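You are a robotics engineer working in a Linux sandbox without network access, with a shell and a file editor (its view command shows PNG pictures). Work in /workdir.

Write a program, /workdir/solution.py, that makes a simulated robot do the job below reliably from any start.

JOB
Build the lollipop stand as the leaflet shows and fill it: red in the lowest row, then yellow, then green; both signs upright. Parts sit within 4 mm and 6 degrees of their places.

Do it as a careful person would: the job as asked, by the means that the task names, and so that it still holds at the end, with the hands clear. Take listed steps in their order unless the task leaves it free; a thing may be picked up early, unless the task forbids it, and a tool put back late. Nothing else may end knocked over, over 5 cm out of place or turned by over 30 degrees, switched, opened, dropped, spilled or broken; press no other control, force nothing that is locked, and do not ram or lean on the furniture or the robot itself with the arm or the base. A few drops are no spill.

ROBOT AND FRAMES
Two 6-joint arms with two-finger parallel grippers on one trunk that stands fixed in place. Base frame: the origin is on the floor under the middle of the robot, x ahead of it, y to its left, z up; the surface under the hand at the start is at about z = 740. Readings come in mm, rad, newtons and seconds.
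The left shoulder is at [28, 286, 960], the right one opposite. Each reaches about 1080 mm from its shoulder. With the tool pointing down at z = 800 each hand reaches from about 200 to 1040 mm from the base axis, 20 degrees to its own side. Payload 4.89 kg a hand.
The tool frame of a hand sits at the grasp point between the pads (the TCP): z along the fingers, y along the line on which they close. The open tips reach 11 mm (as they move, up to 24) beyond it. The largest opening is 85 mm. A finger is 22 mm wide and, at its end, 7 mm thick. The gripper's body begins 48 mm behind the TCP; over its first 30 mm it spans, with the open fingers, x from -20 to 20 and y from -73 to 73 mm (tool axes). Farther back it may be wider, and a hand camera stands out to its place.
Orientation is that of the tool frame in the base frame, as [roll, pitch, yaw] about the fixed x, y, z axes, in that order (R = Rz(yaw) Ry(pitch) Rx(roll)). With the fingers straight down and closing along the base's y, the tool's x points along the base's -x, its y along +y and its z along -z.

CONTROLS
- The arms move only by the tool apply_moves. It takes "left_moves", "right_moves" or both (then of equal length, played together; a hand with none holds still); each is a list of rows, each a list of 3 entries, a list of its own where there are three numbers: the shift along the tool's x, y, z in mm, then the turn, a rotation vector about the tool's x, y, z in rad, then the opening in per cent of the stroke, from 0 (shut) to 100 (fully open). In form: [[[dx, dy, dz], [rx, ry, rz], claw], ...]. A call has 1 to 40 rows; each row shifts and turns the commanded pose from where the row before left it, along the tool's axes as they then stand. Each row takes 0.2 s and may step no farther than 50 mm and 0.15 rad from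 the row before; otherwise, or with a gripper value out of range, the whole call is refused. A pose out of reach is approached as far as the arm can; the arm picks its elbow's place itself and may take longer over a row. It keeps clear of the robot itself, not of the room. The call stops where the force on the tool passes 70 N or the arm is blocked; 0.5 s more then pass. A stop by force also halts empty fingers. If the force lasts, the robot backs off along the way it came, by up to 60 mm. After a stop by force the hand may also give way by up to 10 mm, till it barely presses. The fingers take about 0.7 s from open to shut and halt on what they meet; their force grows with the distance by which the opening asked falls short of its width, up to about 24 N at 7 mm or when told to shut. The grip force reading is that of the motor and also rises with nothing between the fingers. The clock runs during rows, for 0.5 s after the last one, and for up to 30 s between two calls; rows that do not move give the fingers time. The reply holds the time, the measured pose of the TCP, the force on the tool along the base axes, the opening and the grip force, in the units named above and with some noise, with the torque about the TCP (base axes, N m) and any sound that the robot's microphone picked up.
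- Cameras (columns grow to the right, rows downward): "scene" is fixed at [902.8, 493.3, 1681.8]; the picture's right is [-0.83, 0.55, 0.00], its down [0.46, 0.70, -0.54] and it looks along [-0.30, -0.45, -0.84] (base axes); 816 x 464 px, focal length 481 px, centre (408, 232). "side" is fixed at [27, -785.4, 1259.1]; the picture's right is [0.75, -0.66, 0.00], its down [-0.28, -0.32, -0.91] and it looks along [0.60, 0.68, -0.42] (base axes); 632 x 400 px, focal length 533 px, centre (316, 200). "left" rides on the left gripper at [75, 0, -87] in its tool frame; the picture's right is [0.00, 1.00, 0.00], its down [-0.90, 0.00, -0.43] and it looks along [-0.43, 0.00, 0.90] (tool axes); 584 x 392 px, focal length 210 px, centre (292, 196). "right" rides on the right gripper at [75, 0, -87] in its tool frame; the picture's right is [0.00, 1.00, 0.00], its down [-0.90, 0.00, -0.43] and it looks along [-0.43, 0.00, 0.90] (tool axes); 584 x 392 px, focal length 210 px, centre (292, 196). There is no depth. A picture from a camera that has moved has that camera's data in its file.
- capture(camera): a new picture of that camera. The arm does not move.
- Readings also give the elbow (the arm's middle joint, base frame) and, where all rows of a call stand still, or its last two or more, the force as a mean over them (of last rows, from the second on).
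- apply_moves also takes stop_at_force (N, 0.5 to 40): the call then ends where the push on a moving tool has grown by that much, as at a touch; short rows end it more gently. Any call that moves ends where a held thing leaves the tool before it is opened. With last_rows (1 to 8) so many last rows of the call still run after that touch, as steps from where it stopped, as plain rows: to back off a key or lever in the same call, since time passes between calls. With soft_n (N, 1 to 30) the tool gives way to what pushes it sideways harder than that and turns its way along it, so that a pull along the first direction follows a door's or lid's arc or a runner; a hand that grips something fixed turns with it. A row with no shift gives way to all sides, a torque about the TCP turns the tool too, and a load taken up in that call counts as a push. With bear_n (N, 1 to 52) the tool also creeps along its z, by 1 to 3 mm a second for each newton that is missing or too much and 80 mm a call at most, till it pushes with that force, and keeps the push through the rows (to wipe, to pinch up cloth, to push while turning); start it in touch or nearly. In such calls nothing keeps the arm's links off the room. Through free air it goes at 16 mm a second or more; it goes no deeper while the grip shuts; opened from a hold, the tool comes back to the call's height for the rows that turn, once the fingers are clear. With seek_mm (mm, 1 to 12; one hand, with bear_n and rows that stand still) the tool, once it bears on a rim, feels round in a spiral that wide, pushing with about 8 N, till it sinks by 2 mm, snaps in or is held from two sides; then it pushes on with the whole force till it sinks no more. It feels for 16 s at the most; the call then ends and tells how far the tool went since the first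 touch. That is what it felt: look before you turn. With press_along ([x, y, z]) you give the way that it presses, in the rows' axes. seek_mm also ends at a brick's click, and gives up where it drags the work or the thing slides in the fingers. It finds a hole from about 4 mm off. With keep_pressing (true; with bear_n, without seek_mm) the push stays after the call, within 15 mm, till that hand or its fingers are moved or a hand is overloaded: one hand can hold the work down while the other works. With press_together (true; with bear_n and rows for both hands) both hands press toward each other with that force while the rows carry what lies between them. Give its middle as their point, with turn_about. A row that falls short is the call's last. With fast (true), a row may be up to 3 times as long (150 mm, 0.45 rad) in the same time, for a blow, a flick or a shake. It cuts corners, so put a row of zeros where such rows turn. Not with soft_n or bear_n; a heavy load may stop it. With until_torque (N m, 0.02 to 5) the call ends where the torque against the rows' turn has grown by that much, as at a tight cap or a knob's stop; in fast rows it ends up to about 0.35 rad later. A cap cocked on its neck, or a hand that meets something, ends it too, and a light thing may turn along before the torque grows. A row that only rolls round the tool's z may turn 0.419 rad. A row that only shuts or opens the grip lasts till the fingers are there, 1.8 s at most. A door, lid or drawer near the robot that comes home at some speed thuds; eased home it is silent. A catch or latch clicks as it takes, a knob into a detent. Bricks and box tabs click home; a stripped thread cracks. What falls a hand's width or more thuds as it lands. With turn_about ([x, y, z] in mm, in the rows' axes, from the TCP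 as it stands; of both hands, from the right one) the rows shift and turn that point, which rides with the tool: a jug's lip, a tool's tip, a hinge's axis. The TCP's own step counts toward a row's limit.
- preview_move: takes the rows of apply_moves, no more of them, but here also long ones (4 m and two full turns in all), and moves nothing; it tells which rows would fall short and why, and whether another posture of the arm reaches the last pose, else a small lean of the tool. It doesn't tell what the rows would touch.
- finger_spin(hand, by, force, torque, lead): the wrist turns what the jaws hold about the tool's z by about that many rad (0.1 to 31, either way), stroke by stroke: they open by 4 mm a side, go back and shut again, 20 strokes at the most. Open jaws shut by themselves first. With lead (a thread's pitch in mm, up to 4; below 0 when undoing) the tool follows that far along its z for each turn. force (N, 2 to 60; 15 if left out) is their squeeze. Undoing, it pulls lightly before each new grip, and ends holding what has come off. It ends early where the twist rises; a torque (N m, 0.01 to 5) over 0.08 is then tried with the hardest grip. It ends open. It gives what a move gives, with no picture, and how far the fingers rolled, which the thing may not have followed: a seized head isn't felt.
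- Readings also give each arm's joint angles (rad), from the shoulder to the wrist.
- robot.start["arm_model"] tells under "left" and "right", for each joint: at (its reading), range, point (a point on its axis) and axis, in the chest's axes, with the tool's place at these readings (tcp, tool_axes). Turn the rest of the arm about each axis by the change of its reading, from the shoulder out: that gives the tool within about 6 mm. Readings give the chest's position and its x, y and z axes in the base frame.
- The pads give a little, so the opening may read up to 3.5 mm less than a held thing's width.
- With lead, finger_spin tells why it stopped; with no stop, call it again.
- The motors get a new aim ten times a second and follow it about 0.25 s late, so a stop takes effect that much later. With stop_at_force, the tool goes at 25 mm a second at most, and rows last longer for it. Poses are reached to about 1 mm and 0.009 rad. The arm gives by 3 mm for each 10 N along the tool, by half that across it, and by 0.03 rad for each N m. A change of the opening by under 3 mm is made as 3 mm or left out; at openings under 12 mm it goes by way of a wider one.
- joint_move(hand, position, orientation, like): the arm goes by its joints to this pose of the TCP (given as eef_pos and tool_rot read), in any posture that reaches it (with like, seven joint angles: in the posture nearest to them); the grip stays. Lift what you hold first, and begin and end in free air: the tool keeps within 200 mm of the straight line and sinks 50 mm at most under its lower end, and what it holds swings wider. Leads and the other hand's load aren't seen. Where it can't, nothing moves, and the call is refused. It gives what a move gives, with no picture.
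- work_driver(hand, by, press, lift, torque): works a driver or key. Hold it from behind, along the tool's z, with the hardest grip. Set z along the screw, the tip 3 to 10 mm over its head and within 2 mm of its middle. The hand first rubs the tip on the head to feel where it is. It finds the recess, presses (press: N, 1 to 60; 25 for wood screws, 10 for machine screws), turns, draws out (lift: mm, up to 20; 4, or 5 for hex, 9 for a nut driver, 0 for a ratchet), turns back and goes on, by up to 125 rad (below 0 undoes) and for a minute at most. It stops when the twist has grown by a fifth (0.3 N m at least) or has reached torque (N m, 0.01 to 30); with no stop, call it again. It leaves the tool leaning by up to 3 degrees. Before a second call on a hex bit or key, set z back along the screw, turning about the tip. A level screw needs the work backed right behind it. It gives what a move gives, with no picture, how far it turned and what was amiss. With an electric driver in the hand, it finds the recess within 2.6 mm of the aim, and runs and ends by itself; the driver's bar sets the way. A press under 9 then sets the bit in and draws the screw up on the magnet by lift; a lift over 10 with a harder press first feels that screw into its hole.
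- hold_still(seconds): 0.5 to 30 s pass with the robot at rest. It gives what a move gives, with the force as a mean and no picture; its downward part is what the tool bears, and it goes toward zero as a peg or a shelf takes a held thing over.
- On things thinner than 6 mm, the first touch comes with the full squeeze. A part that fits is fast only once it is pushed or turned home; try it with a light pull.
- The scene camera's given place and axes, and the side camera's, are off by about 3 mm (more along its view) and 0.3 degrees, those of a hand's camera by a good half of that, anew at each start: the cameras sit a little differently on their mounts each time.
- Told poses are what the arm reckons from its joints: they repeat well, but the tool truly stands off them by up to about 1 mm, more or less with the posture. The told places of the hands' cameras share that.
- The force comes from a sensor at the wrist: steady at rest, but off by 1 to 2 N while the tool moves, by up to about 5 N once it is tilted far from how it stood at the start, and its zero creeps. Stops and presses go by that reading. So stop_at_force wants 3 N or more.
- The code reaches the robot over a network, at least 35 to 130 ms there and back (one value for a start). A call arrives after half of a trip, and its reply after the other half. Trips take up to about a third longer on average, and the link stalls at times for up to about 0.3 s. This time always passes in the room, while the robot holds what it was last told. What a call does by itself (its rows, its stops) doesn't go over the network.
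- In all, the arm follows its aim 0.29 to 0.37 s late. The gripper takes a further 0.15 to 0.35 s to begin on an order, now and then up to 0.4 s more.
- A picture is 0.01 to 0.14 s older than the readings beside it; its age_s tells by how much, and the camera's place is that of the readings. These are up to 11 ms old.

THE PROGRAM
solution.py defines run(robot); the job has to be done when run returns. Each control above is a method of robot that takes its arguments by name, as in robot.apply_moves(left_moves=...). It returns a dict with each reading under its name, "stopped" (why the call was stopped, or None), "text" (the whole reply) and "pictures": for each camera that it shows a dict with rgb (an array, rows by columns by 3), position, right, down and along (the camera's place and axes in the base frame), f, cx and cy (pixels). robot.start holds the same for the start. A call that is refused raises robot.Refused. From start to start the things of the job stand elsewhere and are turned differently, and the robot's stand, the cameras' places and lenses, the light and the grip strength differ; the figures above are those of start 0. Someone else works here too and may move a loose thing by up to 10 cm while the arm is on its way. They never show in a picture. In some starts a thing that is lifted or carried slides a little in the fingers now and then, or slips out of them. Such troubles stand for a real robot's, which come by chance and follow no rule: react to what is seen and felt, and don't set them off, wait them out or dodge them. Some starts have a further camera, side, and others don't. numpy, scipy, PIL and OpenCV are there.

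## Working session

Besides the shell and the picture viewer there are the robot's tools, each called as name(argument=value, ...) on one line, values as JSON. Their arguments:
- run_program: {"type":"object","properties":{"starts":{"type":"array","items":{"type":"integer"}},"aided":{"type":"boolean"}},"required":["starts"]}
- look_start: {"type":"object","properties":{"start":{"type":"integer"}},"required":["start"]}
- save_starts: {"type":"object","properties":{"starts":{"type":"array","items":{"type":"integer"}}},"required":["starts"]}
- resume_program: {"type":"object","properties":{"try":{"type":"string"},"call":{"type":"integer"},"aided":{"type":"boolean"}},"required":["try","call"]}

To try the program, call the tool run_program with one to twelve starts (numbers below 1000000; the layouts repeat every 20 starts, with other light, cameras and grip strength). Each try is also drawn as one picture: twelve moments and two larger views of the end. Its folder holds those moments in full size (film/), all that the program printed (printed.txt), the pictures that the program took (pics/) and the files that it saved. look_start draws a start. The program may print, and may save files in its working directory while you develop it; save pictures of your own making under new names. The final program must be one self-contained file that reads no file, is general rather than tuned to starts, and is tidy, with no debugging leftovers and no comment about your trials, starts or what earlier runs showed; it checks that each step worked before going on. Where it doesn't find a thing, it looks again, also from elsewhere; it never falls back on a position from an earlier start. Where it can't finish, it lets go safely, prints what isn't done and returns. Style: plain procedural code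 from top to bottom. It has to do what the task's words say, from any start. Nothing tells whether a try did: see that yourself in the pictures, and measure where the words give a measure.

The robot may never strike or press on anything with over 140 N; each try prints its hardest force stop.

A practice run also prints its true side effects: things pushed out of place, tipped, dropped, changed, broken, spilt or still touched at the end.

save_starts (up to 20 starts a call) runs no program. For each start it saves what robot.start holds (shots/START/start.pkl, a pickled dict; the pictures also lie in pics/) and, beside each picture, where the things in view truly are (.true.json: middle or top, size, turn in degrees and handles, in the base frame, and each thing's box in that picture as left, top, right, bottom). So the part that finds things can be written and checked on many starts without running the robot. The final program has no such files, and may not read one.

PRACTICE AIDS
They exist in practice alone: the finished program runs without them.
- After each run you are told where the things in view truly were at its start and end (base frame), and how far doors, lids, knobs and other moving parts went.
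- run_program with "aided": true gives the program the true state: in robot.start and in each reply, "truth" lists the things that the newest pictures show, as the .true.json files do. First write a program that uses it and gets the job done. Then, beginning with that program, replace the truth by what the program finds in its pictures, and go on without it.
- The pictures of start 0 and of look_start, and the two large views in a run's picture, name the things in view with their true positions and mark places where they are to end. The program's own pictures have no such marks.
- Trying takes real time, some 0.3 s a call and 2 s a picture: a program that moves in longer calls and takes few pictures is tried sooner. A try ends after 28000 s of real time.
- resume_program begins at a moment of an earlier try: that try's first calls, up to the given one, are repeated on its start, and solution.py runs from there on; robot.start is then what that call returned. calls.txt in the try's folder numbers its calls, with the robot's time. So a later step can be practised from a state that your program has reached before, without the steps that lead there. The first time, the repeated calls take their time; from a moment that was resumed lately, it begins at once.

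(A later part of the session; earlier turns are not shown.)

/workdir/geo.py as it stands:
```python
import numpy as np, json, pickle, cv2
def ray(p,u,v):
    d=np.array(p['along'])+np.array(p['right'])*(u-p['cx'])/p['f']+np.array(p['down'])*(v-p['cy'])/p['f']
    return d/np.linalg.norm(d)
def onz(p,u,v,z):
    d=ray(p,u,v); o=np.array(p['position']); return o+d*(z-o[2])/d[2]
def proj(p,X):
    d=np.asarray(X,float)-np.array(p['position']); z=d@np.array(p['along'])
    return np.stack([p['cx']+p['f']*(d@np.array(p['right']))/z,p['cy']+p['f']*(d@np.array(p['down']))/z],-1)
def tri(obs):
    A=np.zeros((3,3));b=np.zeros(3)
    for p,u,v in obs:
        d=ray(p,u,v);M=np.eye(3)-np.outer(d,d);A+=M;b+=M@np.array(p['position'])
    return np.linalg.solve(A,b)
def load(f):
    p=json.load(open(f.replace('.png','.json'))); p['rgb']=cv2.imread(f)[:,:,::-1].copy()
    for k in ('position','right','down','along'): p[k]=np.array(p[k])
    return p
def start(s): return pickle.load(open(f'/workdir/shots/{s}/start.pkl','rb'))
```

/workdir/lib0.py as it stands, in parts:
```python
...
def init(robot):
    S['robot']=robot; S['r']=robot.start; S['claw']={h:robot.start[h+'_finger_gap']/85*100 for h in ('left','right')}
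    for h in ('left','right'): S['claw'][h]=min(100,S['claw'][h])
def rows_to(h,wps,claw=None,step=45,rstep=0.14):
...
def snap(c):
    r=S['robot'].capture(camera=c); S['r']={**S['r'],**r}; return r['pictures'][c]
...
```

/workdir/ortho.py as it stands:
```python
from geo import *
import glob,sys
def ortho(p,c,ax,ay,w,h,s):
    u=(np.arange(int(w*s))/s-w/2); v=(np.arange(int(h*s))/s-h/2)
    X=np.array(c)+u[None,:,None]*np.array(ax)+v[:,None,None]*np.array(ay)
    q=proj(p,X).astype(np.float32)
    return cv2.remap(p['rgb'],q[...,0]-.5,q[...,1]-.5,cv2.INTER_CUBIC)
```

View /workdir/v/a.png

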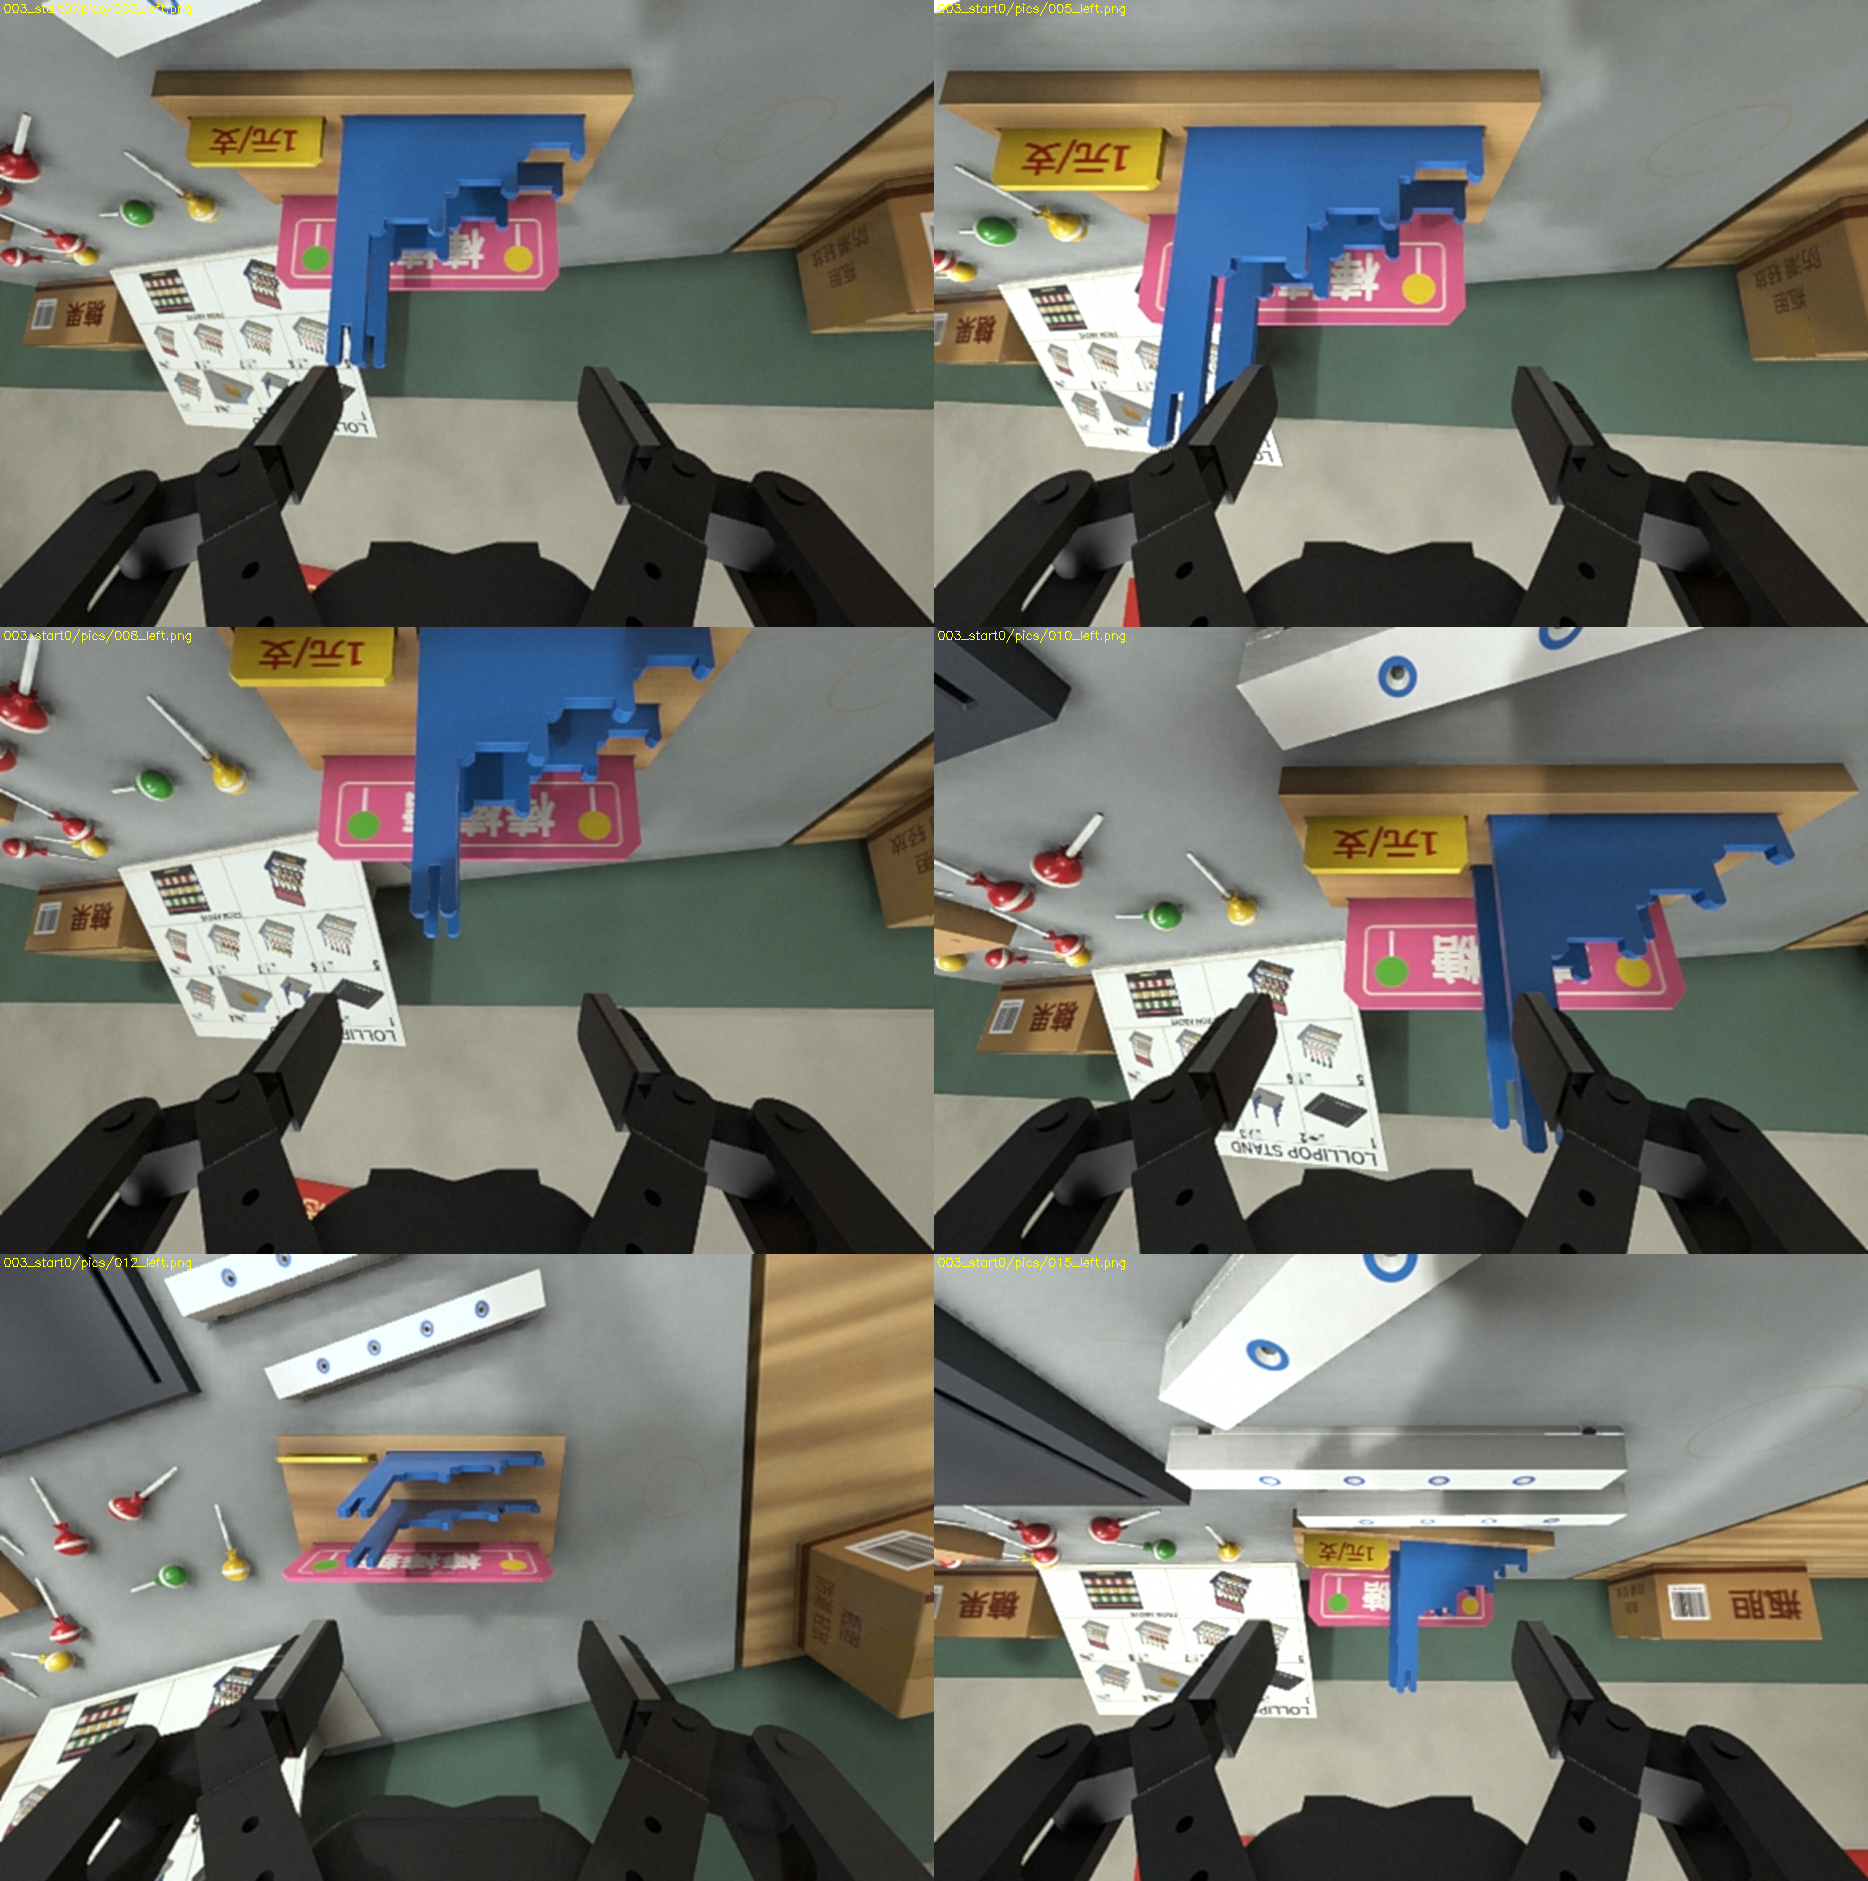

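View /workdir/v/b.png

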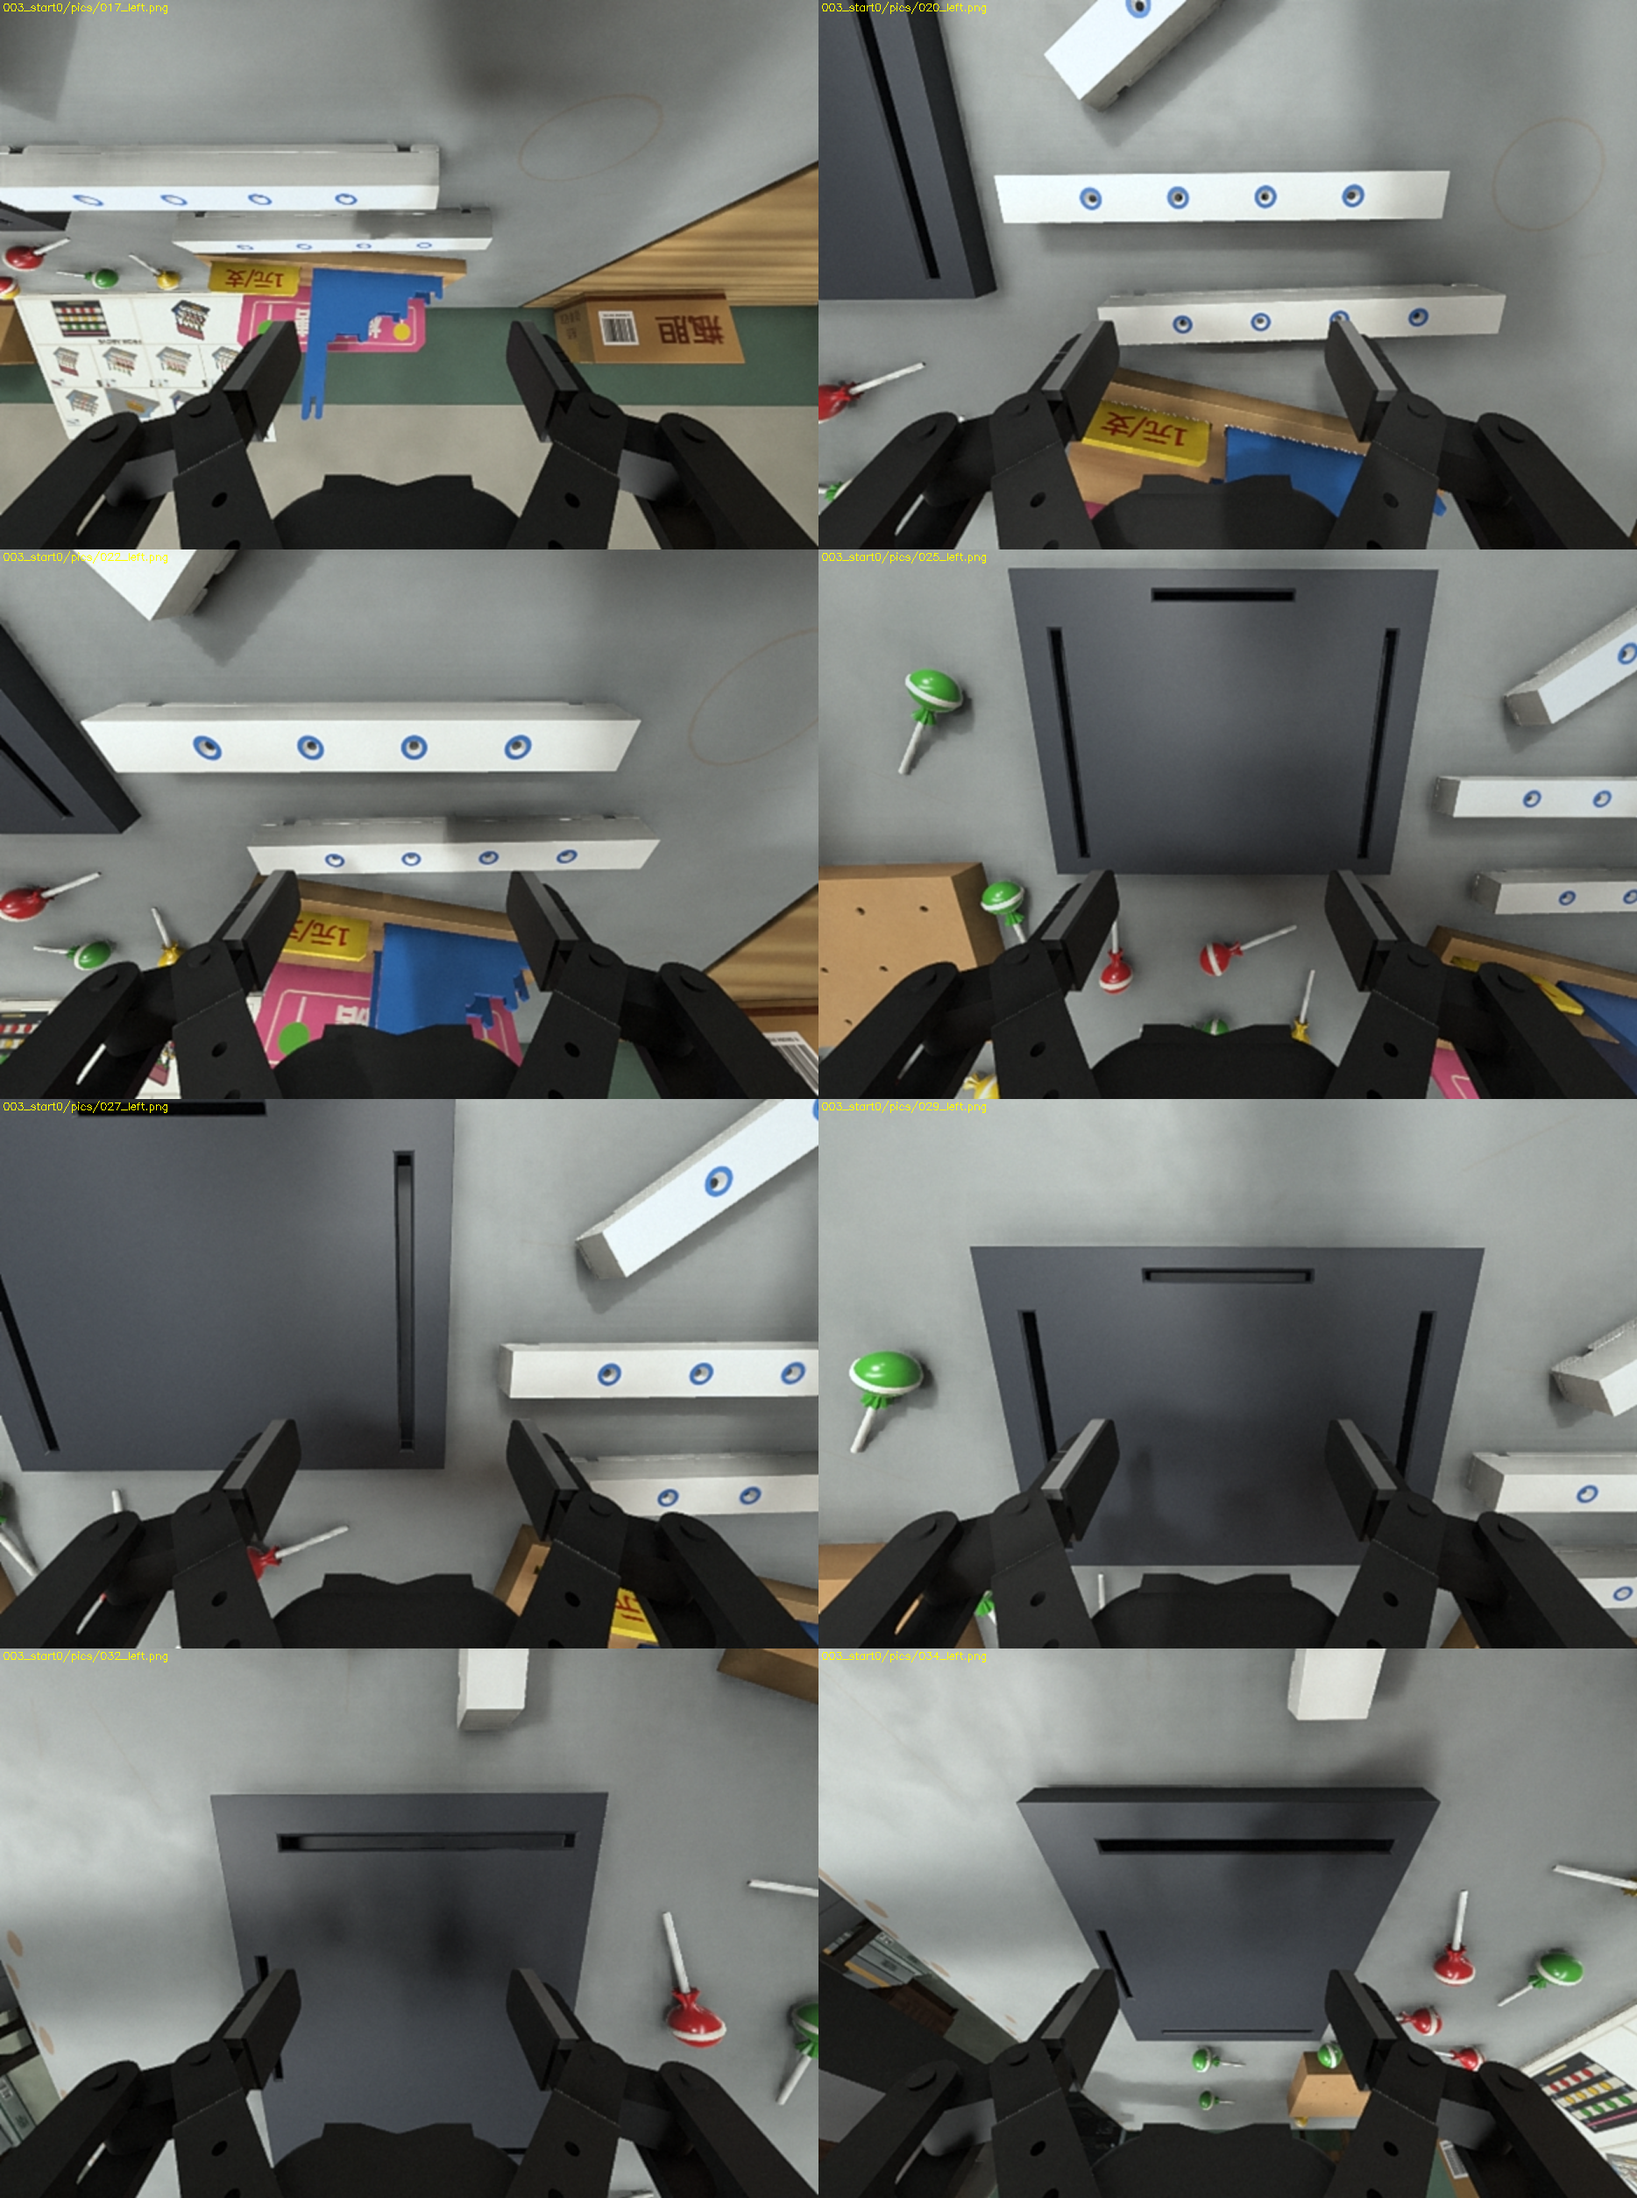

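View /workdir/v/c.png

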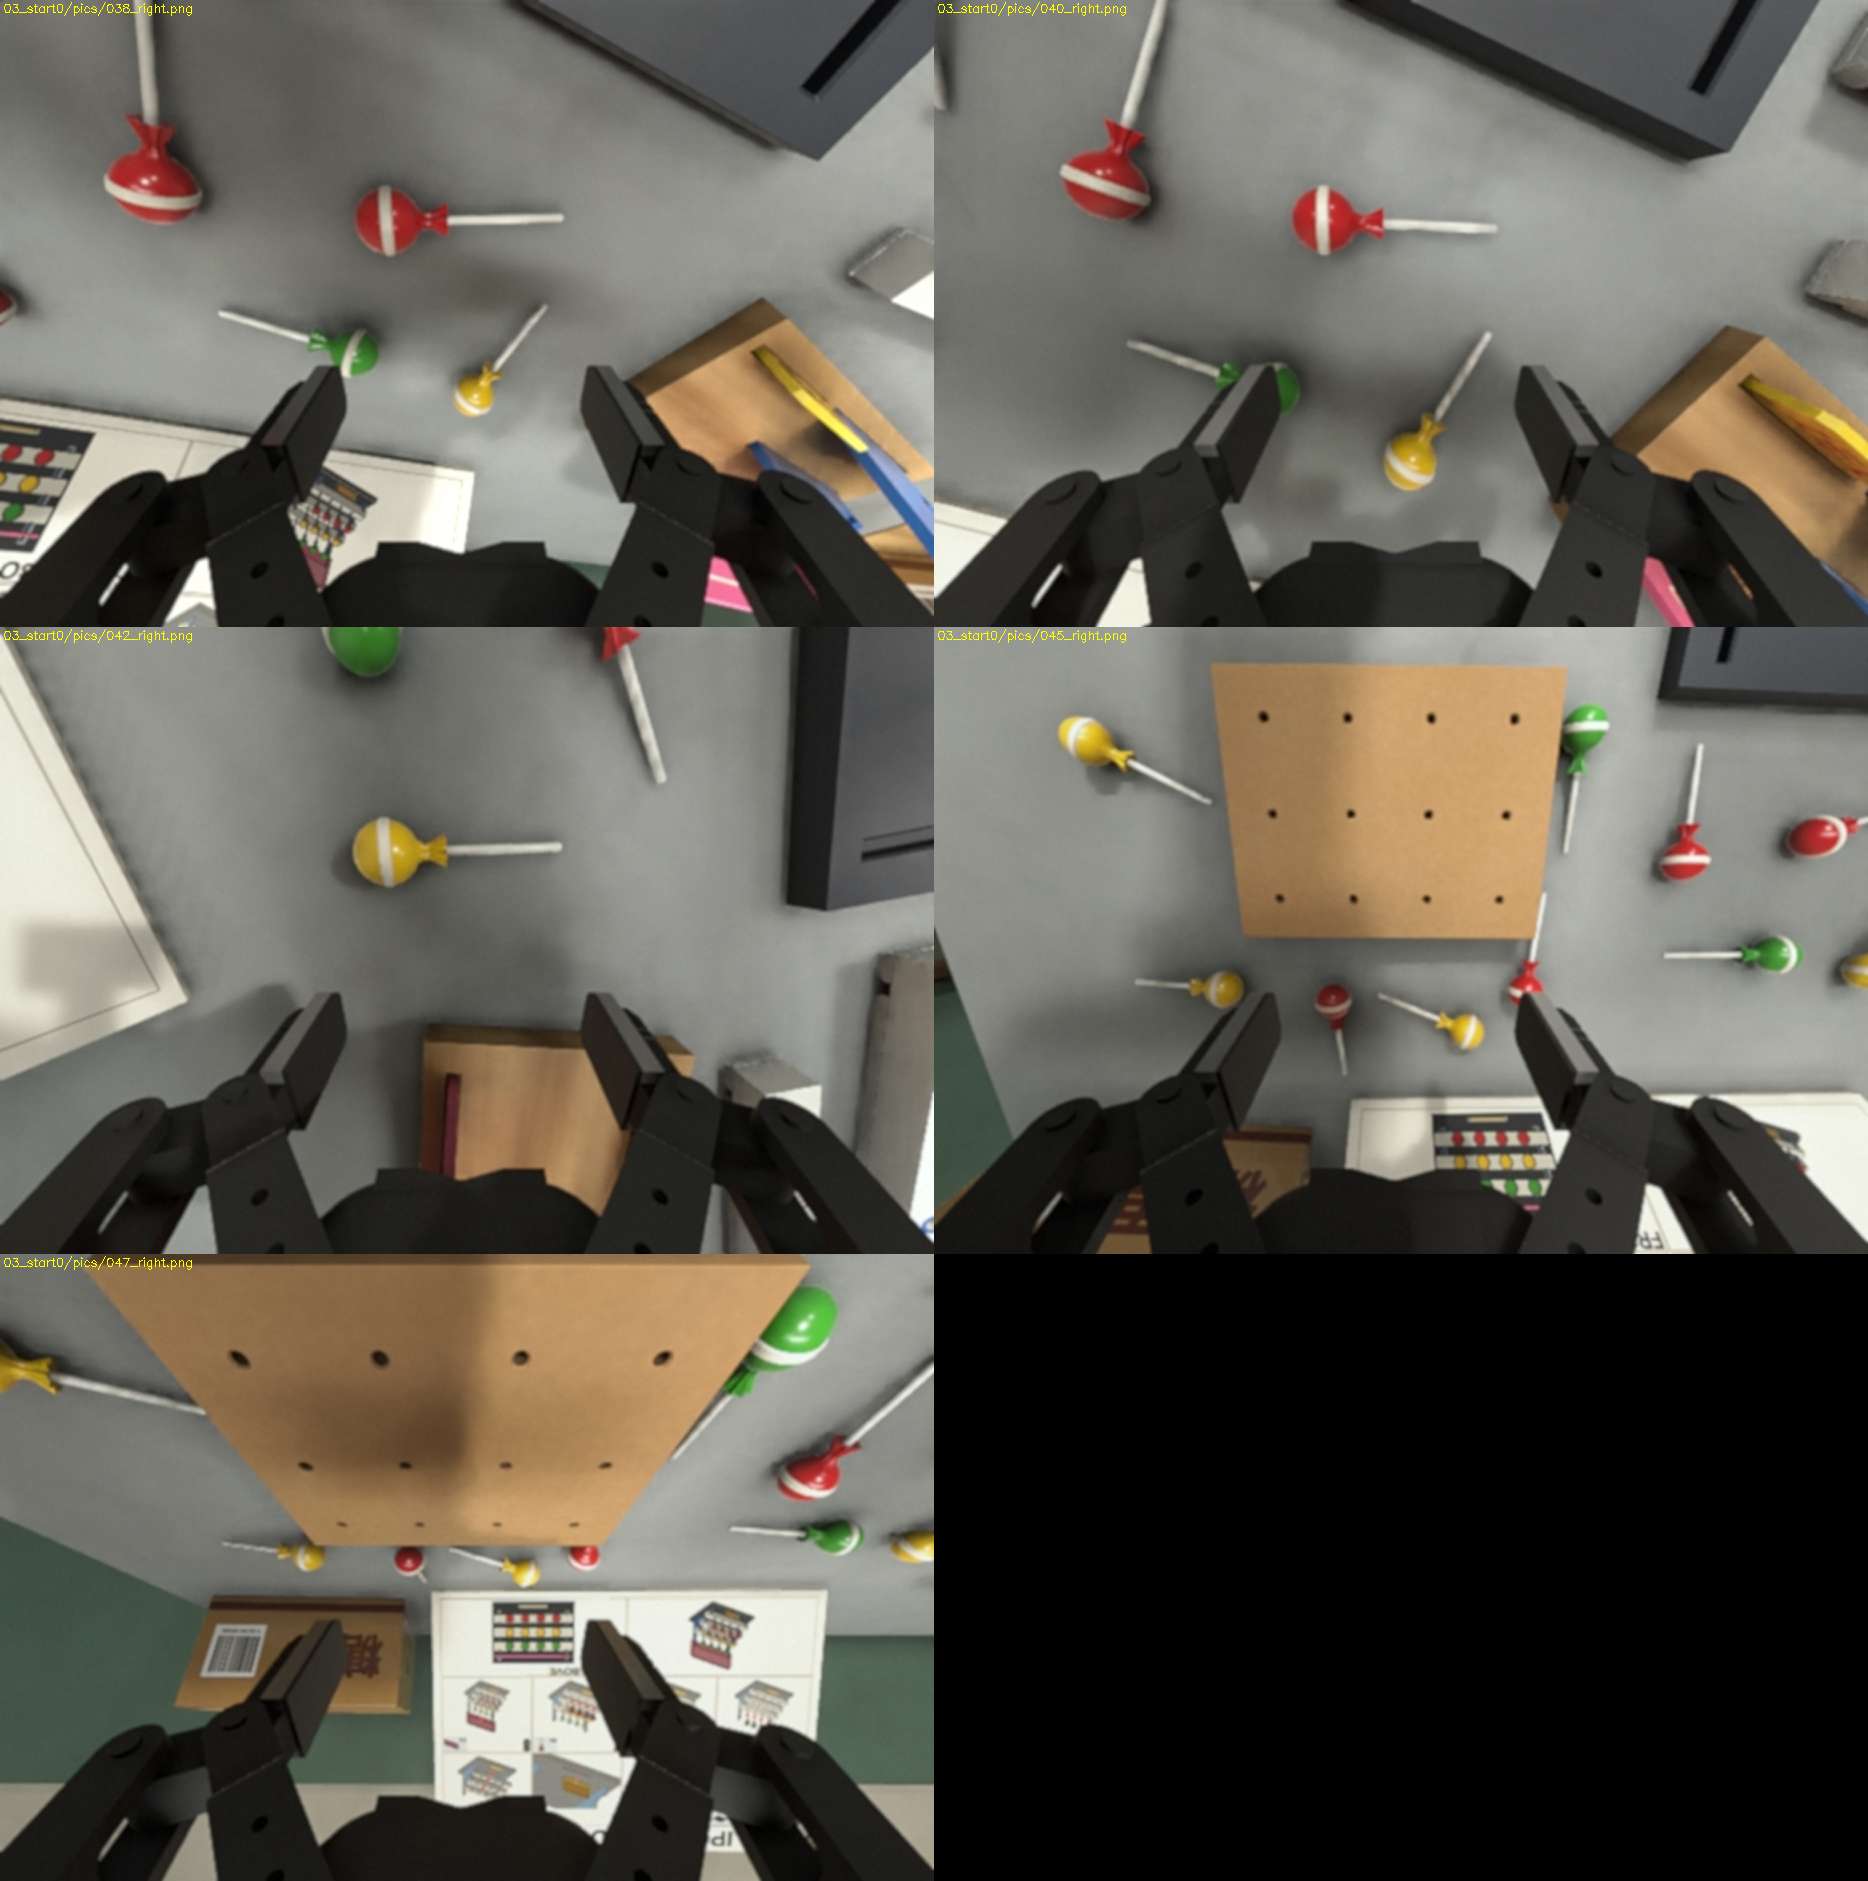

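```bash
cd /workdir; cat >> ortho.py <<'E'
def grid(im,w,h,s,step=10,x0=0,y0=0,sy=1):
    im=im.copy()
    for u in range(int(np.ceil((x0-w/2)/step))*step,int(x0+w/2),step):
        x=int(round((u-x0+w/2)*s)); ov=im.copy(); cv2.line(ov,(x,0),(x,im.shape[0]),(255,255,0),1); im=cv2.addWeighted(ov,.35,im,.65,0); cv2.putText(im,str(u),(x+1,10),0,.33,(255,255,0),1)
    for v in range(int(np.ceil((y0-h/2)/step))*step,int(y0+h/2),step):
        y=int(round((sy*(v-y0)+h/2)*s)); ov=im.copy(); cv2.line(ov,(0,y),(im.shape[1],y),(255,255,0),1); im=cv2.addWeighted(ov,.35,im,.65,0); cv2.putText(im,str(v),(0,y-1),0,.33,(255,255,0),1)
    return im
def Rz(a):
    a=np.radians(a); return np.array([[np.cos(a),-np.sin(a),0],[np.sin(a),np.cos(a),0],[0,0,1]])
E
python3 - <<'E'
from ortho import *
D='runs/003_start0/pics/'
n=Rz(-17)@[1,0,0]; t=Rz(-17)@[0,1,0]
c=np.array([722,329,826.])-3*n
a=grid(ortho(load(D+'003_left.png'),c,t,[0,0,-1],170,180,5),170,180,5,y0=80,sy=-1)
b=grid(ortho(load(D+'005_left.png'),c,t,[0,0,-1],170,180,5),170,180,5,y0=80,sy=-1)
r=grid(ortho(load(D+'017_left.png'),np.array([546,263,752.])+Rz(-2)@[-12,70,0],Rz(-2)@[0,1,0],[0,0,-1],120,40,7.08),120,40,7.08,x0=70,y0=12,sy=-1)
r2=grid(ortho(load(D+'022_left.png'),np.array([546,263,765.])+Rz(-2)@[0,70,0],Rz(-2)@[0,1,0],Rz(-2)@[1,0,0],120,40,7.08),120,40,7.08,x0=70)
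r=cv2.resize(r,(850,283));r2=cv2.resize(r2,(850,283))
cv2.imwrite('v/a.png',np.vstack([np.hstack([a,b]),np.hstack([r,r2])])[:,:,::-1])
E
```

```text
(no output)
```

View /workdir/v/a.png

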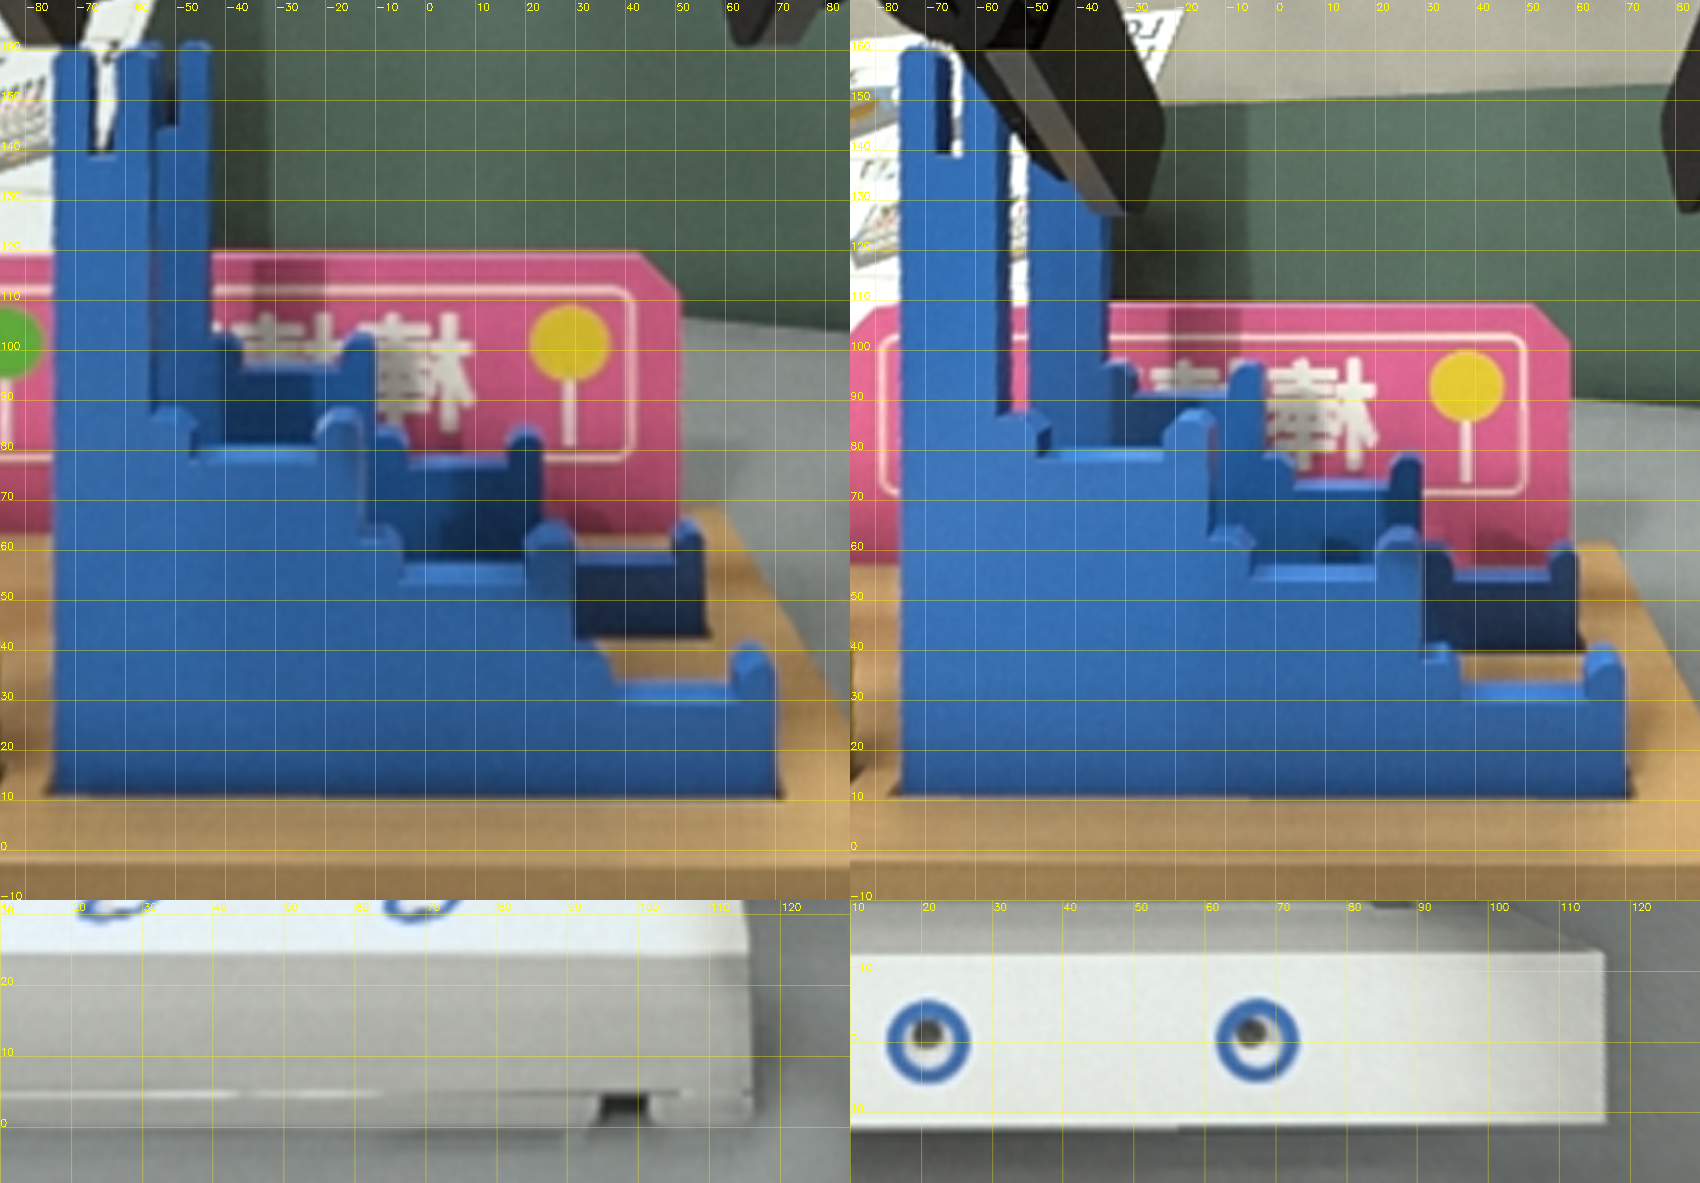

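```bash
cd /workdir; python3 - <<'E'
from ortho import *
D='runs/003_start0/pics/'
R=Rz(-2)
def g(im): return np.clip(255*(im/255.)**0.5*1.3,0,255).astype(np.uint8)
a=grid(g(ortho(load(D+'027_left.png'),np.array([503,-7,758.])+R@[0,100,0],R@[1,0,0],R@[0,1,0],200,60,7)),200,60,7,y0=100)
b=grid(g(ortho(load(D+'029_left.png'),np.array([503,-7,758.])+R@[-80,40,0],R@[0,1,0],R@[1,0,0],200,40,7)),200,40,7,y0=-80,x0=40)
R=Rz(20)
c=grid(ortho(load(D+'040_right.png'),np.array([664,8,750.]),R@[0,1,0],R@[1,0,0],100,40,7),100,40,7)
c2=grid(ortho(load(D+'038_right.png'),np.array([664,8,750.]),R@[0,1,0],R@[1,0,0],100,40,7),100,40,7)
cv2.imwrite('v/a.png',np.vstack([a,b,np.hstack([c,c2])])[:,:,::-1])
p=load(D+'045_right.png');q=load(D+'047_right.png')
def f(x,y,i,j): return ((x-934*i)/1.6,(y-627*j)/1.6)
for A,B in [((1263,717),(239,1358)),((1514,718),(662,1358)),((1280,898),(342,1524)),((1499,899),(574,1524)),((1244,936),(318,1545)),((1566,669),(810,1264))]:
    print(tri([(p,*f(*A,1,1)),(q,*f(*B,0,2))]))
p=load(D+'003_left.png');q=load(D+'005_left.png')
for A,B in [((152,95),(941,103)),((633,96),(1541,103))]:
    print(Rz(17)@(tri([(p,*f(*A,0,0)),(q,*f(*B,1,0))])-[722,329,0]))
p=load(D+'012_left.png')
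for A in [(277,1436),(566,1438),(556,1545)]: print(Rz(17)@(onz(p,*f(*A,0,2),758)-[722,329,0]))
for c in ([766,316,826],[686,209,767],[797,265,793]): print(Rz(17)@(np.array(c)-[722,329,0]))
E
```

```text
[ 612.05589011 -366.15116061  766.9596085 ]
[ 611.53942724 -227.55249585  767.79251079]
[ 712.22154662 -365.79603341  767.23681179]
[ 711.8991615  -227.31855101  767.35825216]
[ 737.08856966 -390.55849157  767.89501463]
[ 587.56469599 -201.12898735  766.30234324]
[ -18.41697492 -176.07057964  757.48147222]
[-19.77669851  92.02928537 758.81408931]
[ -17.12557013 -176.25253845  758.        ]
[-17.03184534  92.78455808 758.        ]
[ 89.70328932  95.98044809 758.        ]
[4.58782414e+01 4.32393180e-01 8.26000000e+02]
[ 6.57633352e-01 -1.25281952e+02  7.67000000e+02]
[ 90.4346458  -39.27562653 793.        ]
```

View /workdir/v/a.png

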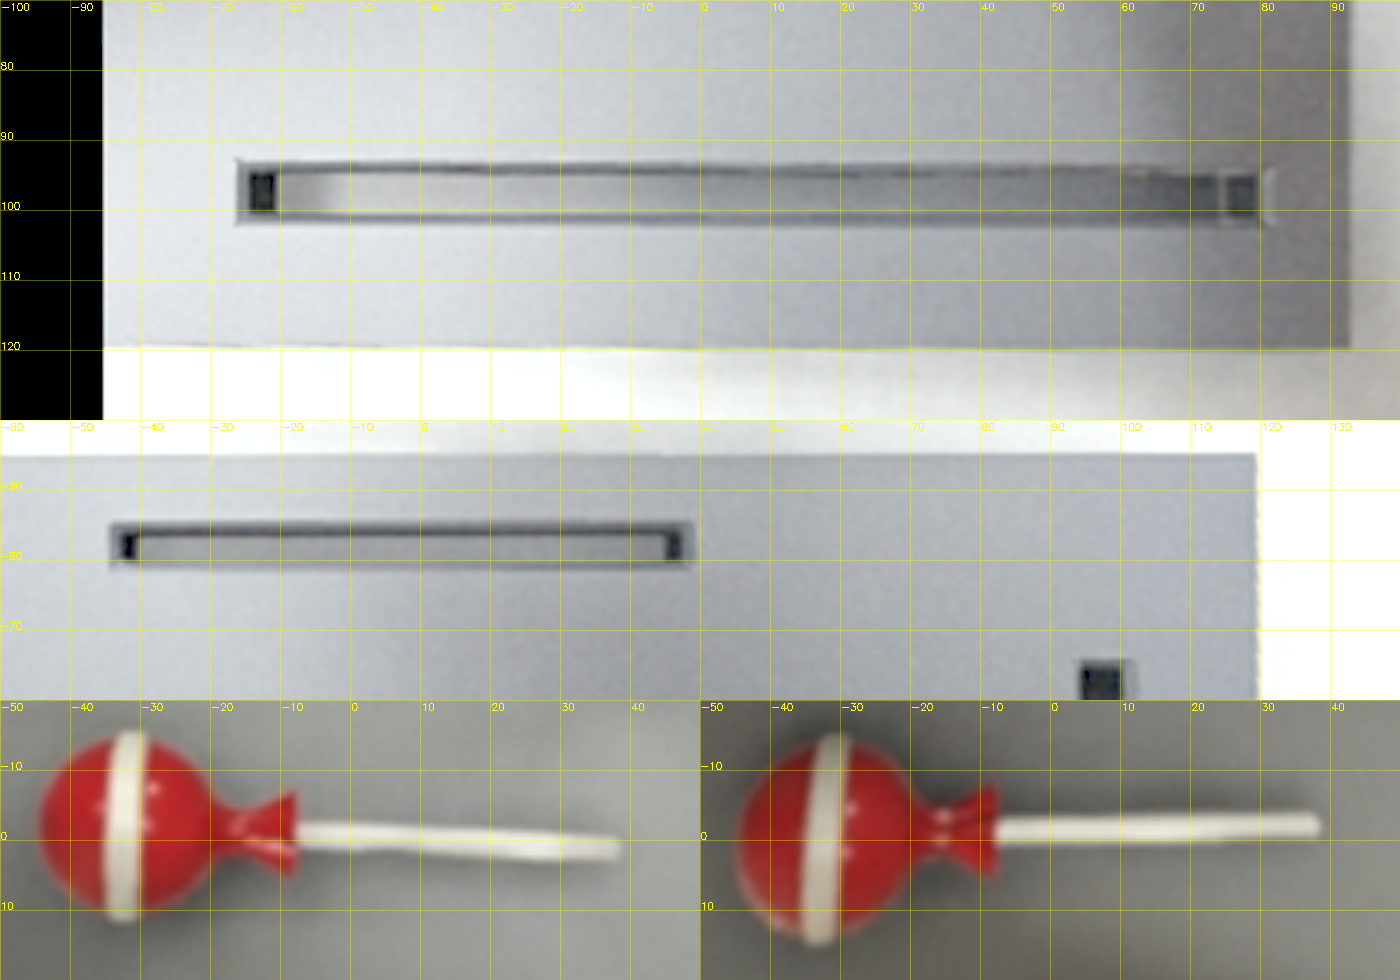

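```bash
cd /workdir
python3 - <<'E'
import json
for s in range(20):
    for t in json.load(open(f'shots/{s}/pics/000_scene.true.json'))['things']:
        if 'lolli' in t['name'] and (t['centre'][2]!=748 or t['tilt']!=81): print(s,t)
        if 'lolli' not in t['name'] and t['tilt']!=0: print(s,t)
E
cat > kin.py <<'E'
import numpy as np, cv2, time
from scipy.spatial.transform import Rotation as Rot
S={}
def Rz(a):
    c,s=np.cos(np.radians(a)),np.sin(np.radians(a)); return np.array([[c,-s,0],[s,c,0],[0,0,1.]])
def Ry(a):
    c,s=np.cos(np.radians(a)),np.sin(np.radians(a)); return np.array([[c,0,s],[0,1.,0],[-s,0,c]])
DOWN=np.diag([-1.,1,-1])
def ik(h,p,R):
    m=np.array([1,1 if h=='right' else -1,1.])
    z=R[:,2]*m; x=R[:,0]*m
    P=np.array(p)*m-242.1*z-[60,-420,960]
    r=np.hypot(P[0],P[1])
    if r<140: return None
    q1=np.arctan2(P[1],P[0])-np.arcsin(133.8/r)
    n=np.array([-np.sin(q1),np.cos(q1),0]); f=np.array([np.cos(q1),np.sin(q1),0])
    q6=np.arccos(z@n); e=np.cross(z,n)/np.sin(q6)
    W=P-100*e; a,b=W@f,W[2]
    c=(a*a+b*b-425**2-392**2)/(2*425*392)
    if c>1: return None
    q4=np.arccos(c); q2=np.arctan2(a,b)-np.arctan2(392*np.sin(q4),425+392*c)
    q5=q2+q4-np.arctan2(-e[2],e@f)
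    q7=np.arctan2(x@np.cross(e,z),-x@e)
    return np.array([q1,q2,q4,q5,q6,q7])
E
python3 - <<'E'
from kin import *
import geo
for s in (0,3,7):
  d=geo.start(s)
  for h in ('left','right'):
    print(np.round(ik(h,d[h+'_eef_pos'],Rot.from_euler('xyz',d[h+'_tool_rot']).as_matrix()),3),d[h+'_joint angles'])
print(ik('right',[838.0, -109.6, 974.8],Rot.from_euler('xyz',[-3.141, 0.606, 3.137]).as_matrix()))
E
cat > exp.py <<'E'
def both(pl,Rl,pr,Rr):
    a=rows_to('left',[(pl,Rl)]); b=rows_to('right',[(pr,Rr)])
    n=max(len(a),len(b)); z=[[0,0,0],[0,0,0],100]
    r=S['robot'].apply_moves(left_moves=a+[z]*(n-len(a)+1),right_moves=b+[z]*(n-len(b)+1)); S['r']=r
    print(r['stopped'],r['left_eef_pos'],r['right_eef_pos'],pl,pr,r['time'])
def run(robot):
    init(robot)
    R=Ry(15)@DOWN
    both([560,300,1060],R,[560,-330,1060],R); snap('left'); snap('right')
    both([720,300,1060],DOWN,[720,-330,1060],DOWN); snap('left'); snap('right')
    both([480,450,1060],DOWN,[560,-60,1060],DOWN); snap('right')
    both([480,450,1060],DOWN,[480,-450,1060],DOWN); snap('right'); snap('left'); snap('scene')
E
cat lib0.py exp.py > solution.py
```

```text
2 {'name': 'lemon lollipop', 'centre': [730.0, -298.0, 764.0], 'size': [26.0, 26.0, 84.0], 'yaw': -75.0, 'tilt': 57, 'foot_top_z': [726.0, 802.0], 'box': [468, 90, 487, 103]}
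8 {'name': 'lemon lollipop', 'centre': [533.0, -299.0, 768.0], 'size': [26.0, 26.0, 84.0], 'yaw': 81.0, 'tilt': 65, 'foot_top_z': [733.0, 802.0], 'box': [412, 292, 443, 341]}
8 {'name': 'lemon lollipop', 'centre': [703.0, -246.0, 752.0], 'size': [26.0, 26.0, 84.0], 'yaw': -93.0, 'tilt': 89, 'foot_top_z': [736.0, 769.0], 'box': [471, 245, 490, 260]}
16 {'name': 'strawberry lollipop', 'centre': [614.0, -404.0, 764.0], 'size': [26.0, 26.0, 84.0], 'yaw': 38.0, 'tilt': 57, 'foot_top_z': [728.0, 800.0], 'box': [319, 339, 352, 370]}
17 {'name': 'strawberry lollipop', 'centre': [685.0, -269.0, 790.0], 'size': [26.0, 26.0, 84.0], 'yaw': -109.0, 'tilt': 0, 'foot_top_z': [748.0, 832.0], 'box': [523, 212, 540, 247]}
[0.237 0.139 1.824 1.962 1.571 0.238] [0.237, 0.138, 0.0, 1.824, 1.962, 1.571, 0.237]
[ 1.000e-03  1.390e-01  1.561e+00  1.700e+00  1.571e+00 -0.000e+00] [0.0, 0.138, 0.0, 1.562, 1.7, 1.571, 0.0]
[-0.157  0.108  1.847  1.955  1.571 -0.158] [-0.157, 0.108, 0.0, 1.848, 1.957, 1.571, -0.159]
[0.052 0.29  1.385 1.675 1.57  0.051] [0.052, 0.29, 0.0, 1.386, 1.676, 1.571, 0.051]
[0.371 0.23  1.527 1.758 1.57  0.37 ] [0.37, 0.23, 0.0, 1.527, 1.758, 1.571, 0.37]
[-0.263  0.092  1.765  1.857  1.571 -0.262] [-0.264, 0.091, 0.0, 1.766, 1.857, 1.571, -0.264]
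[0.26337625 0.67247193 1.35890336 2.62034087 1.7227628  0.22198184]
```

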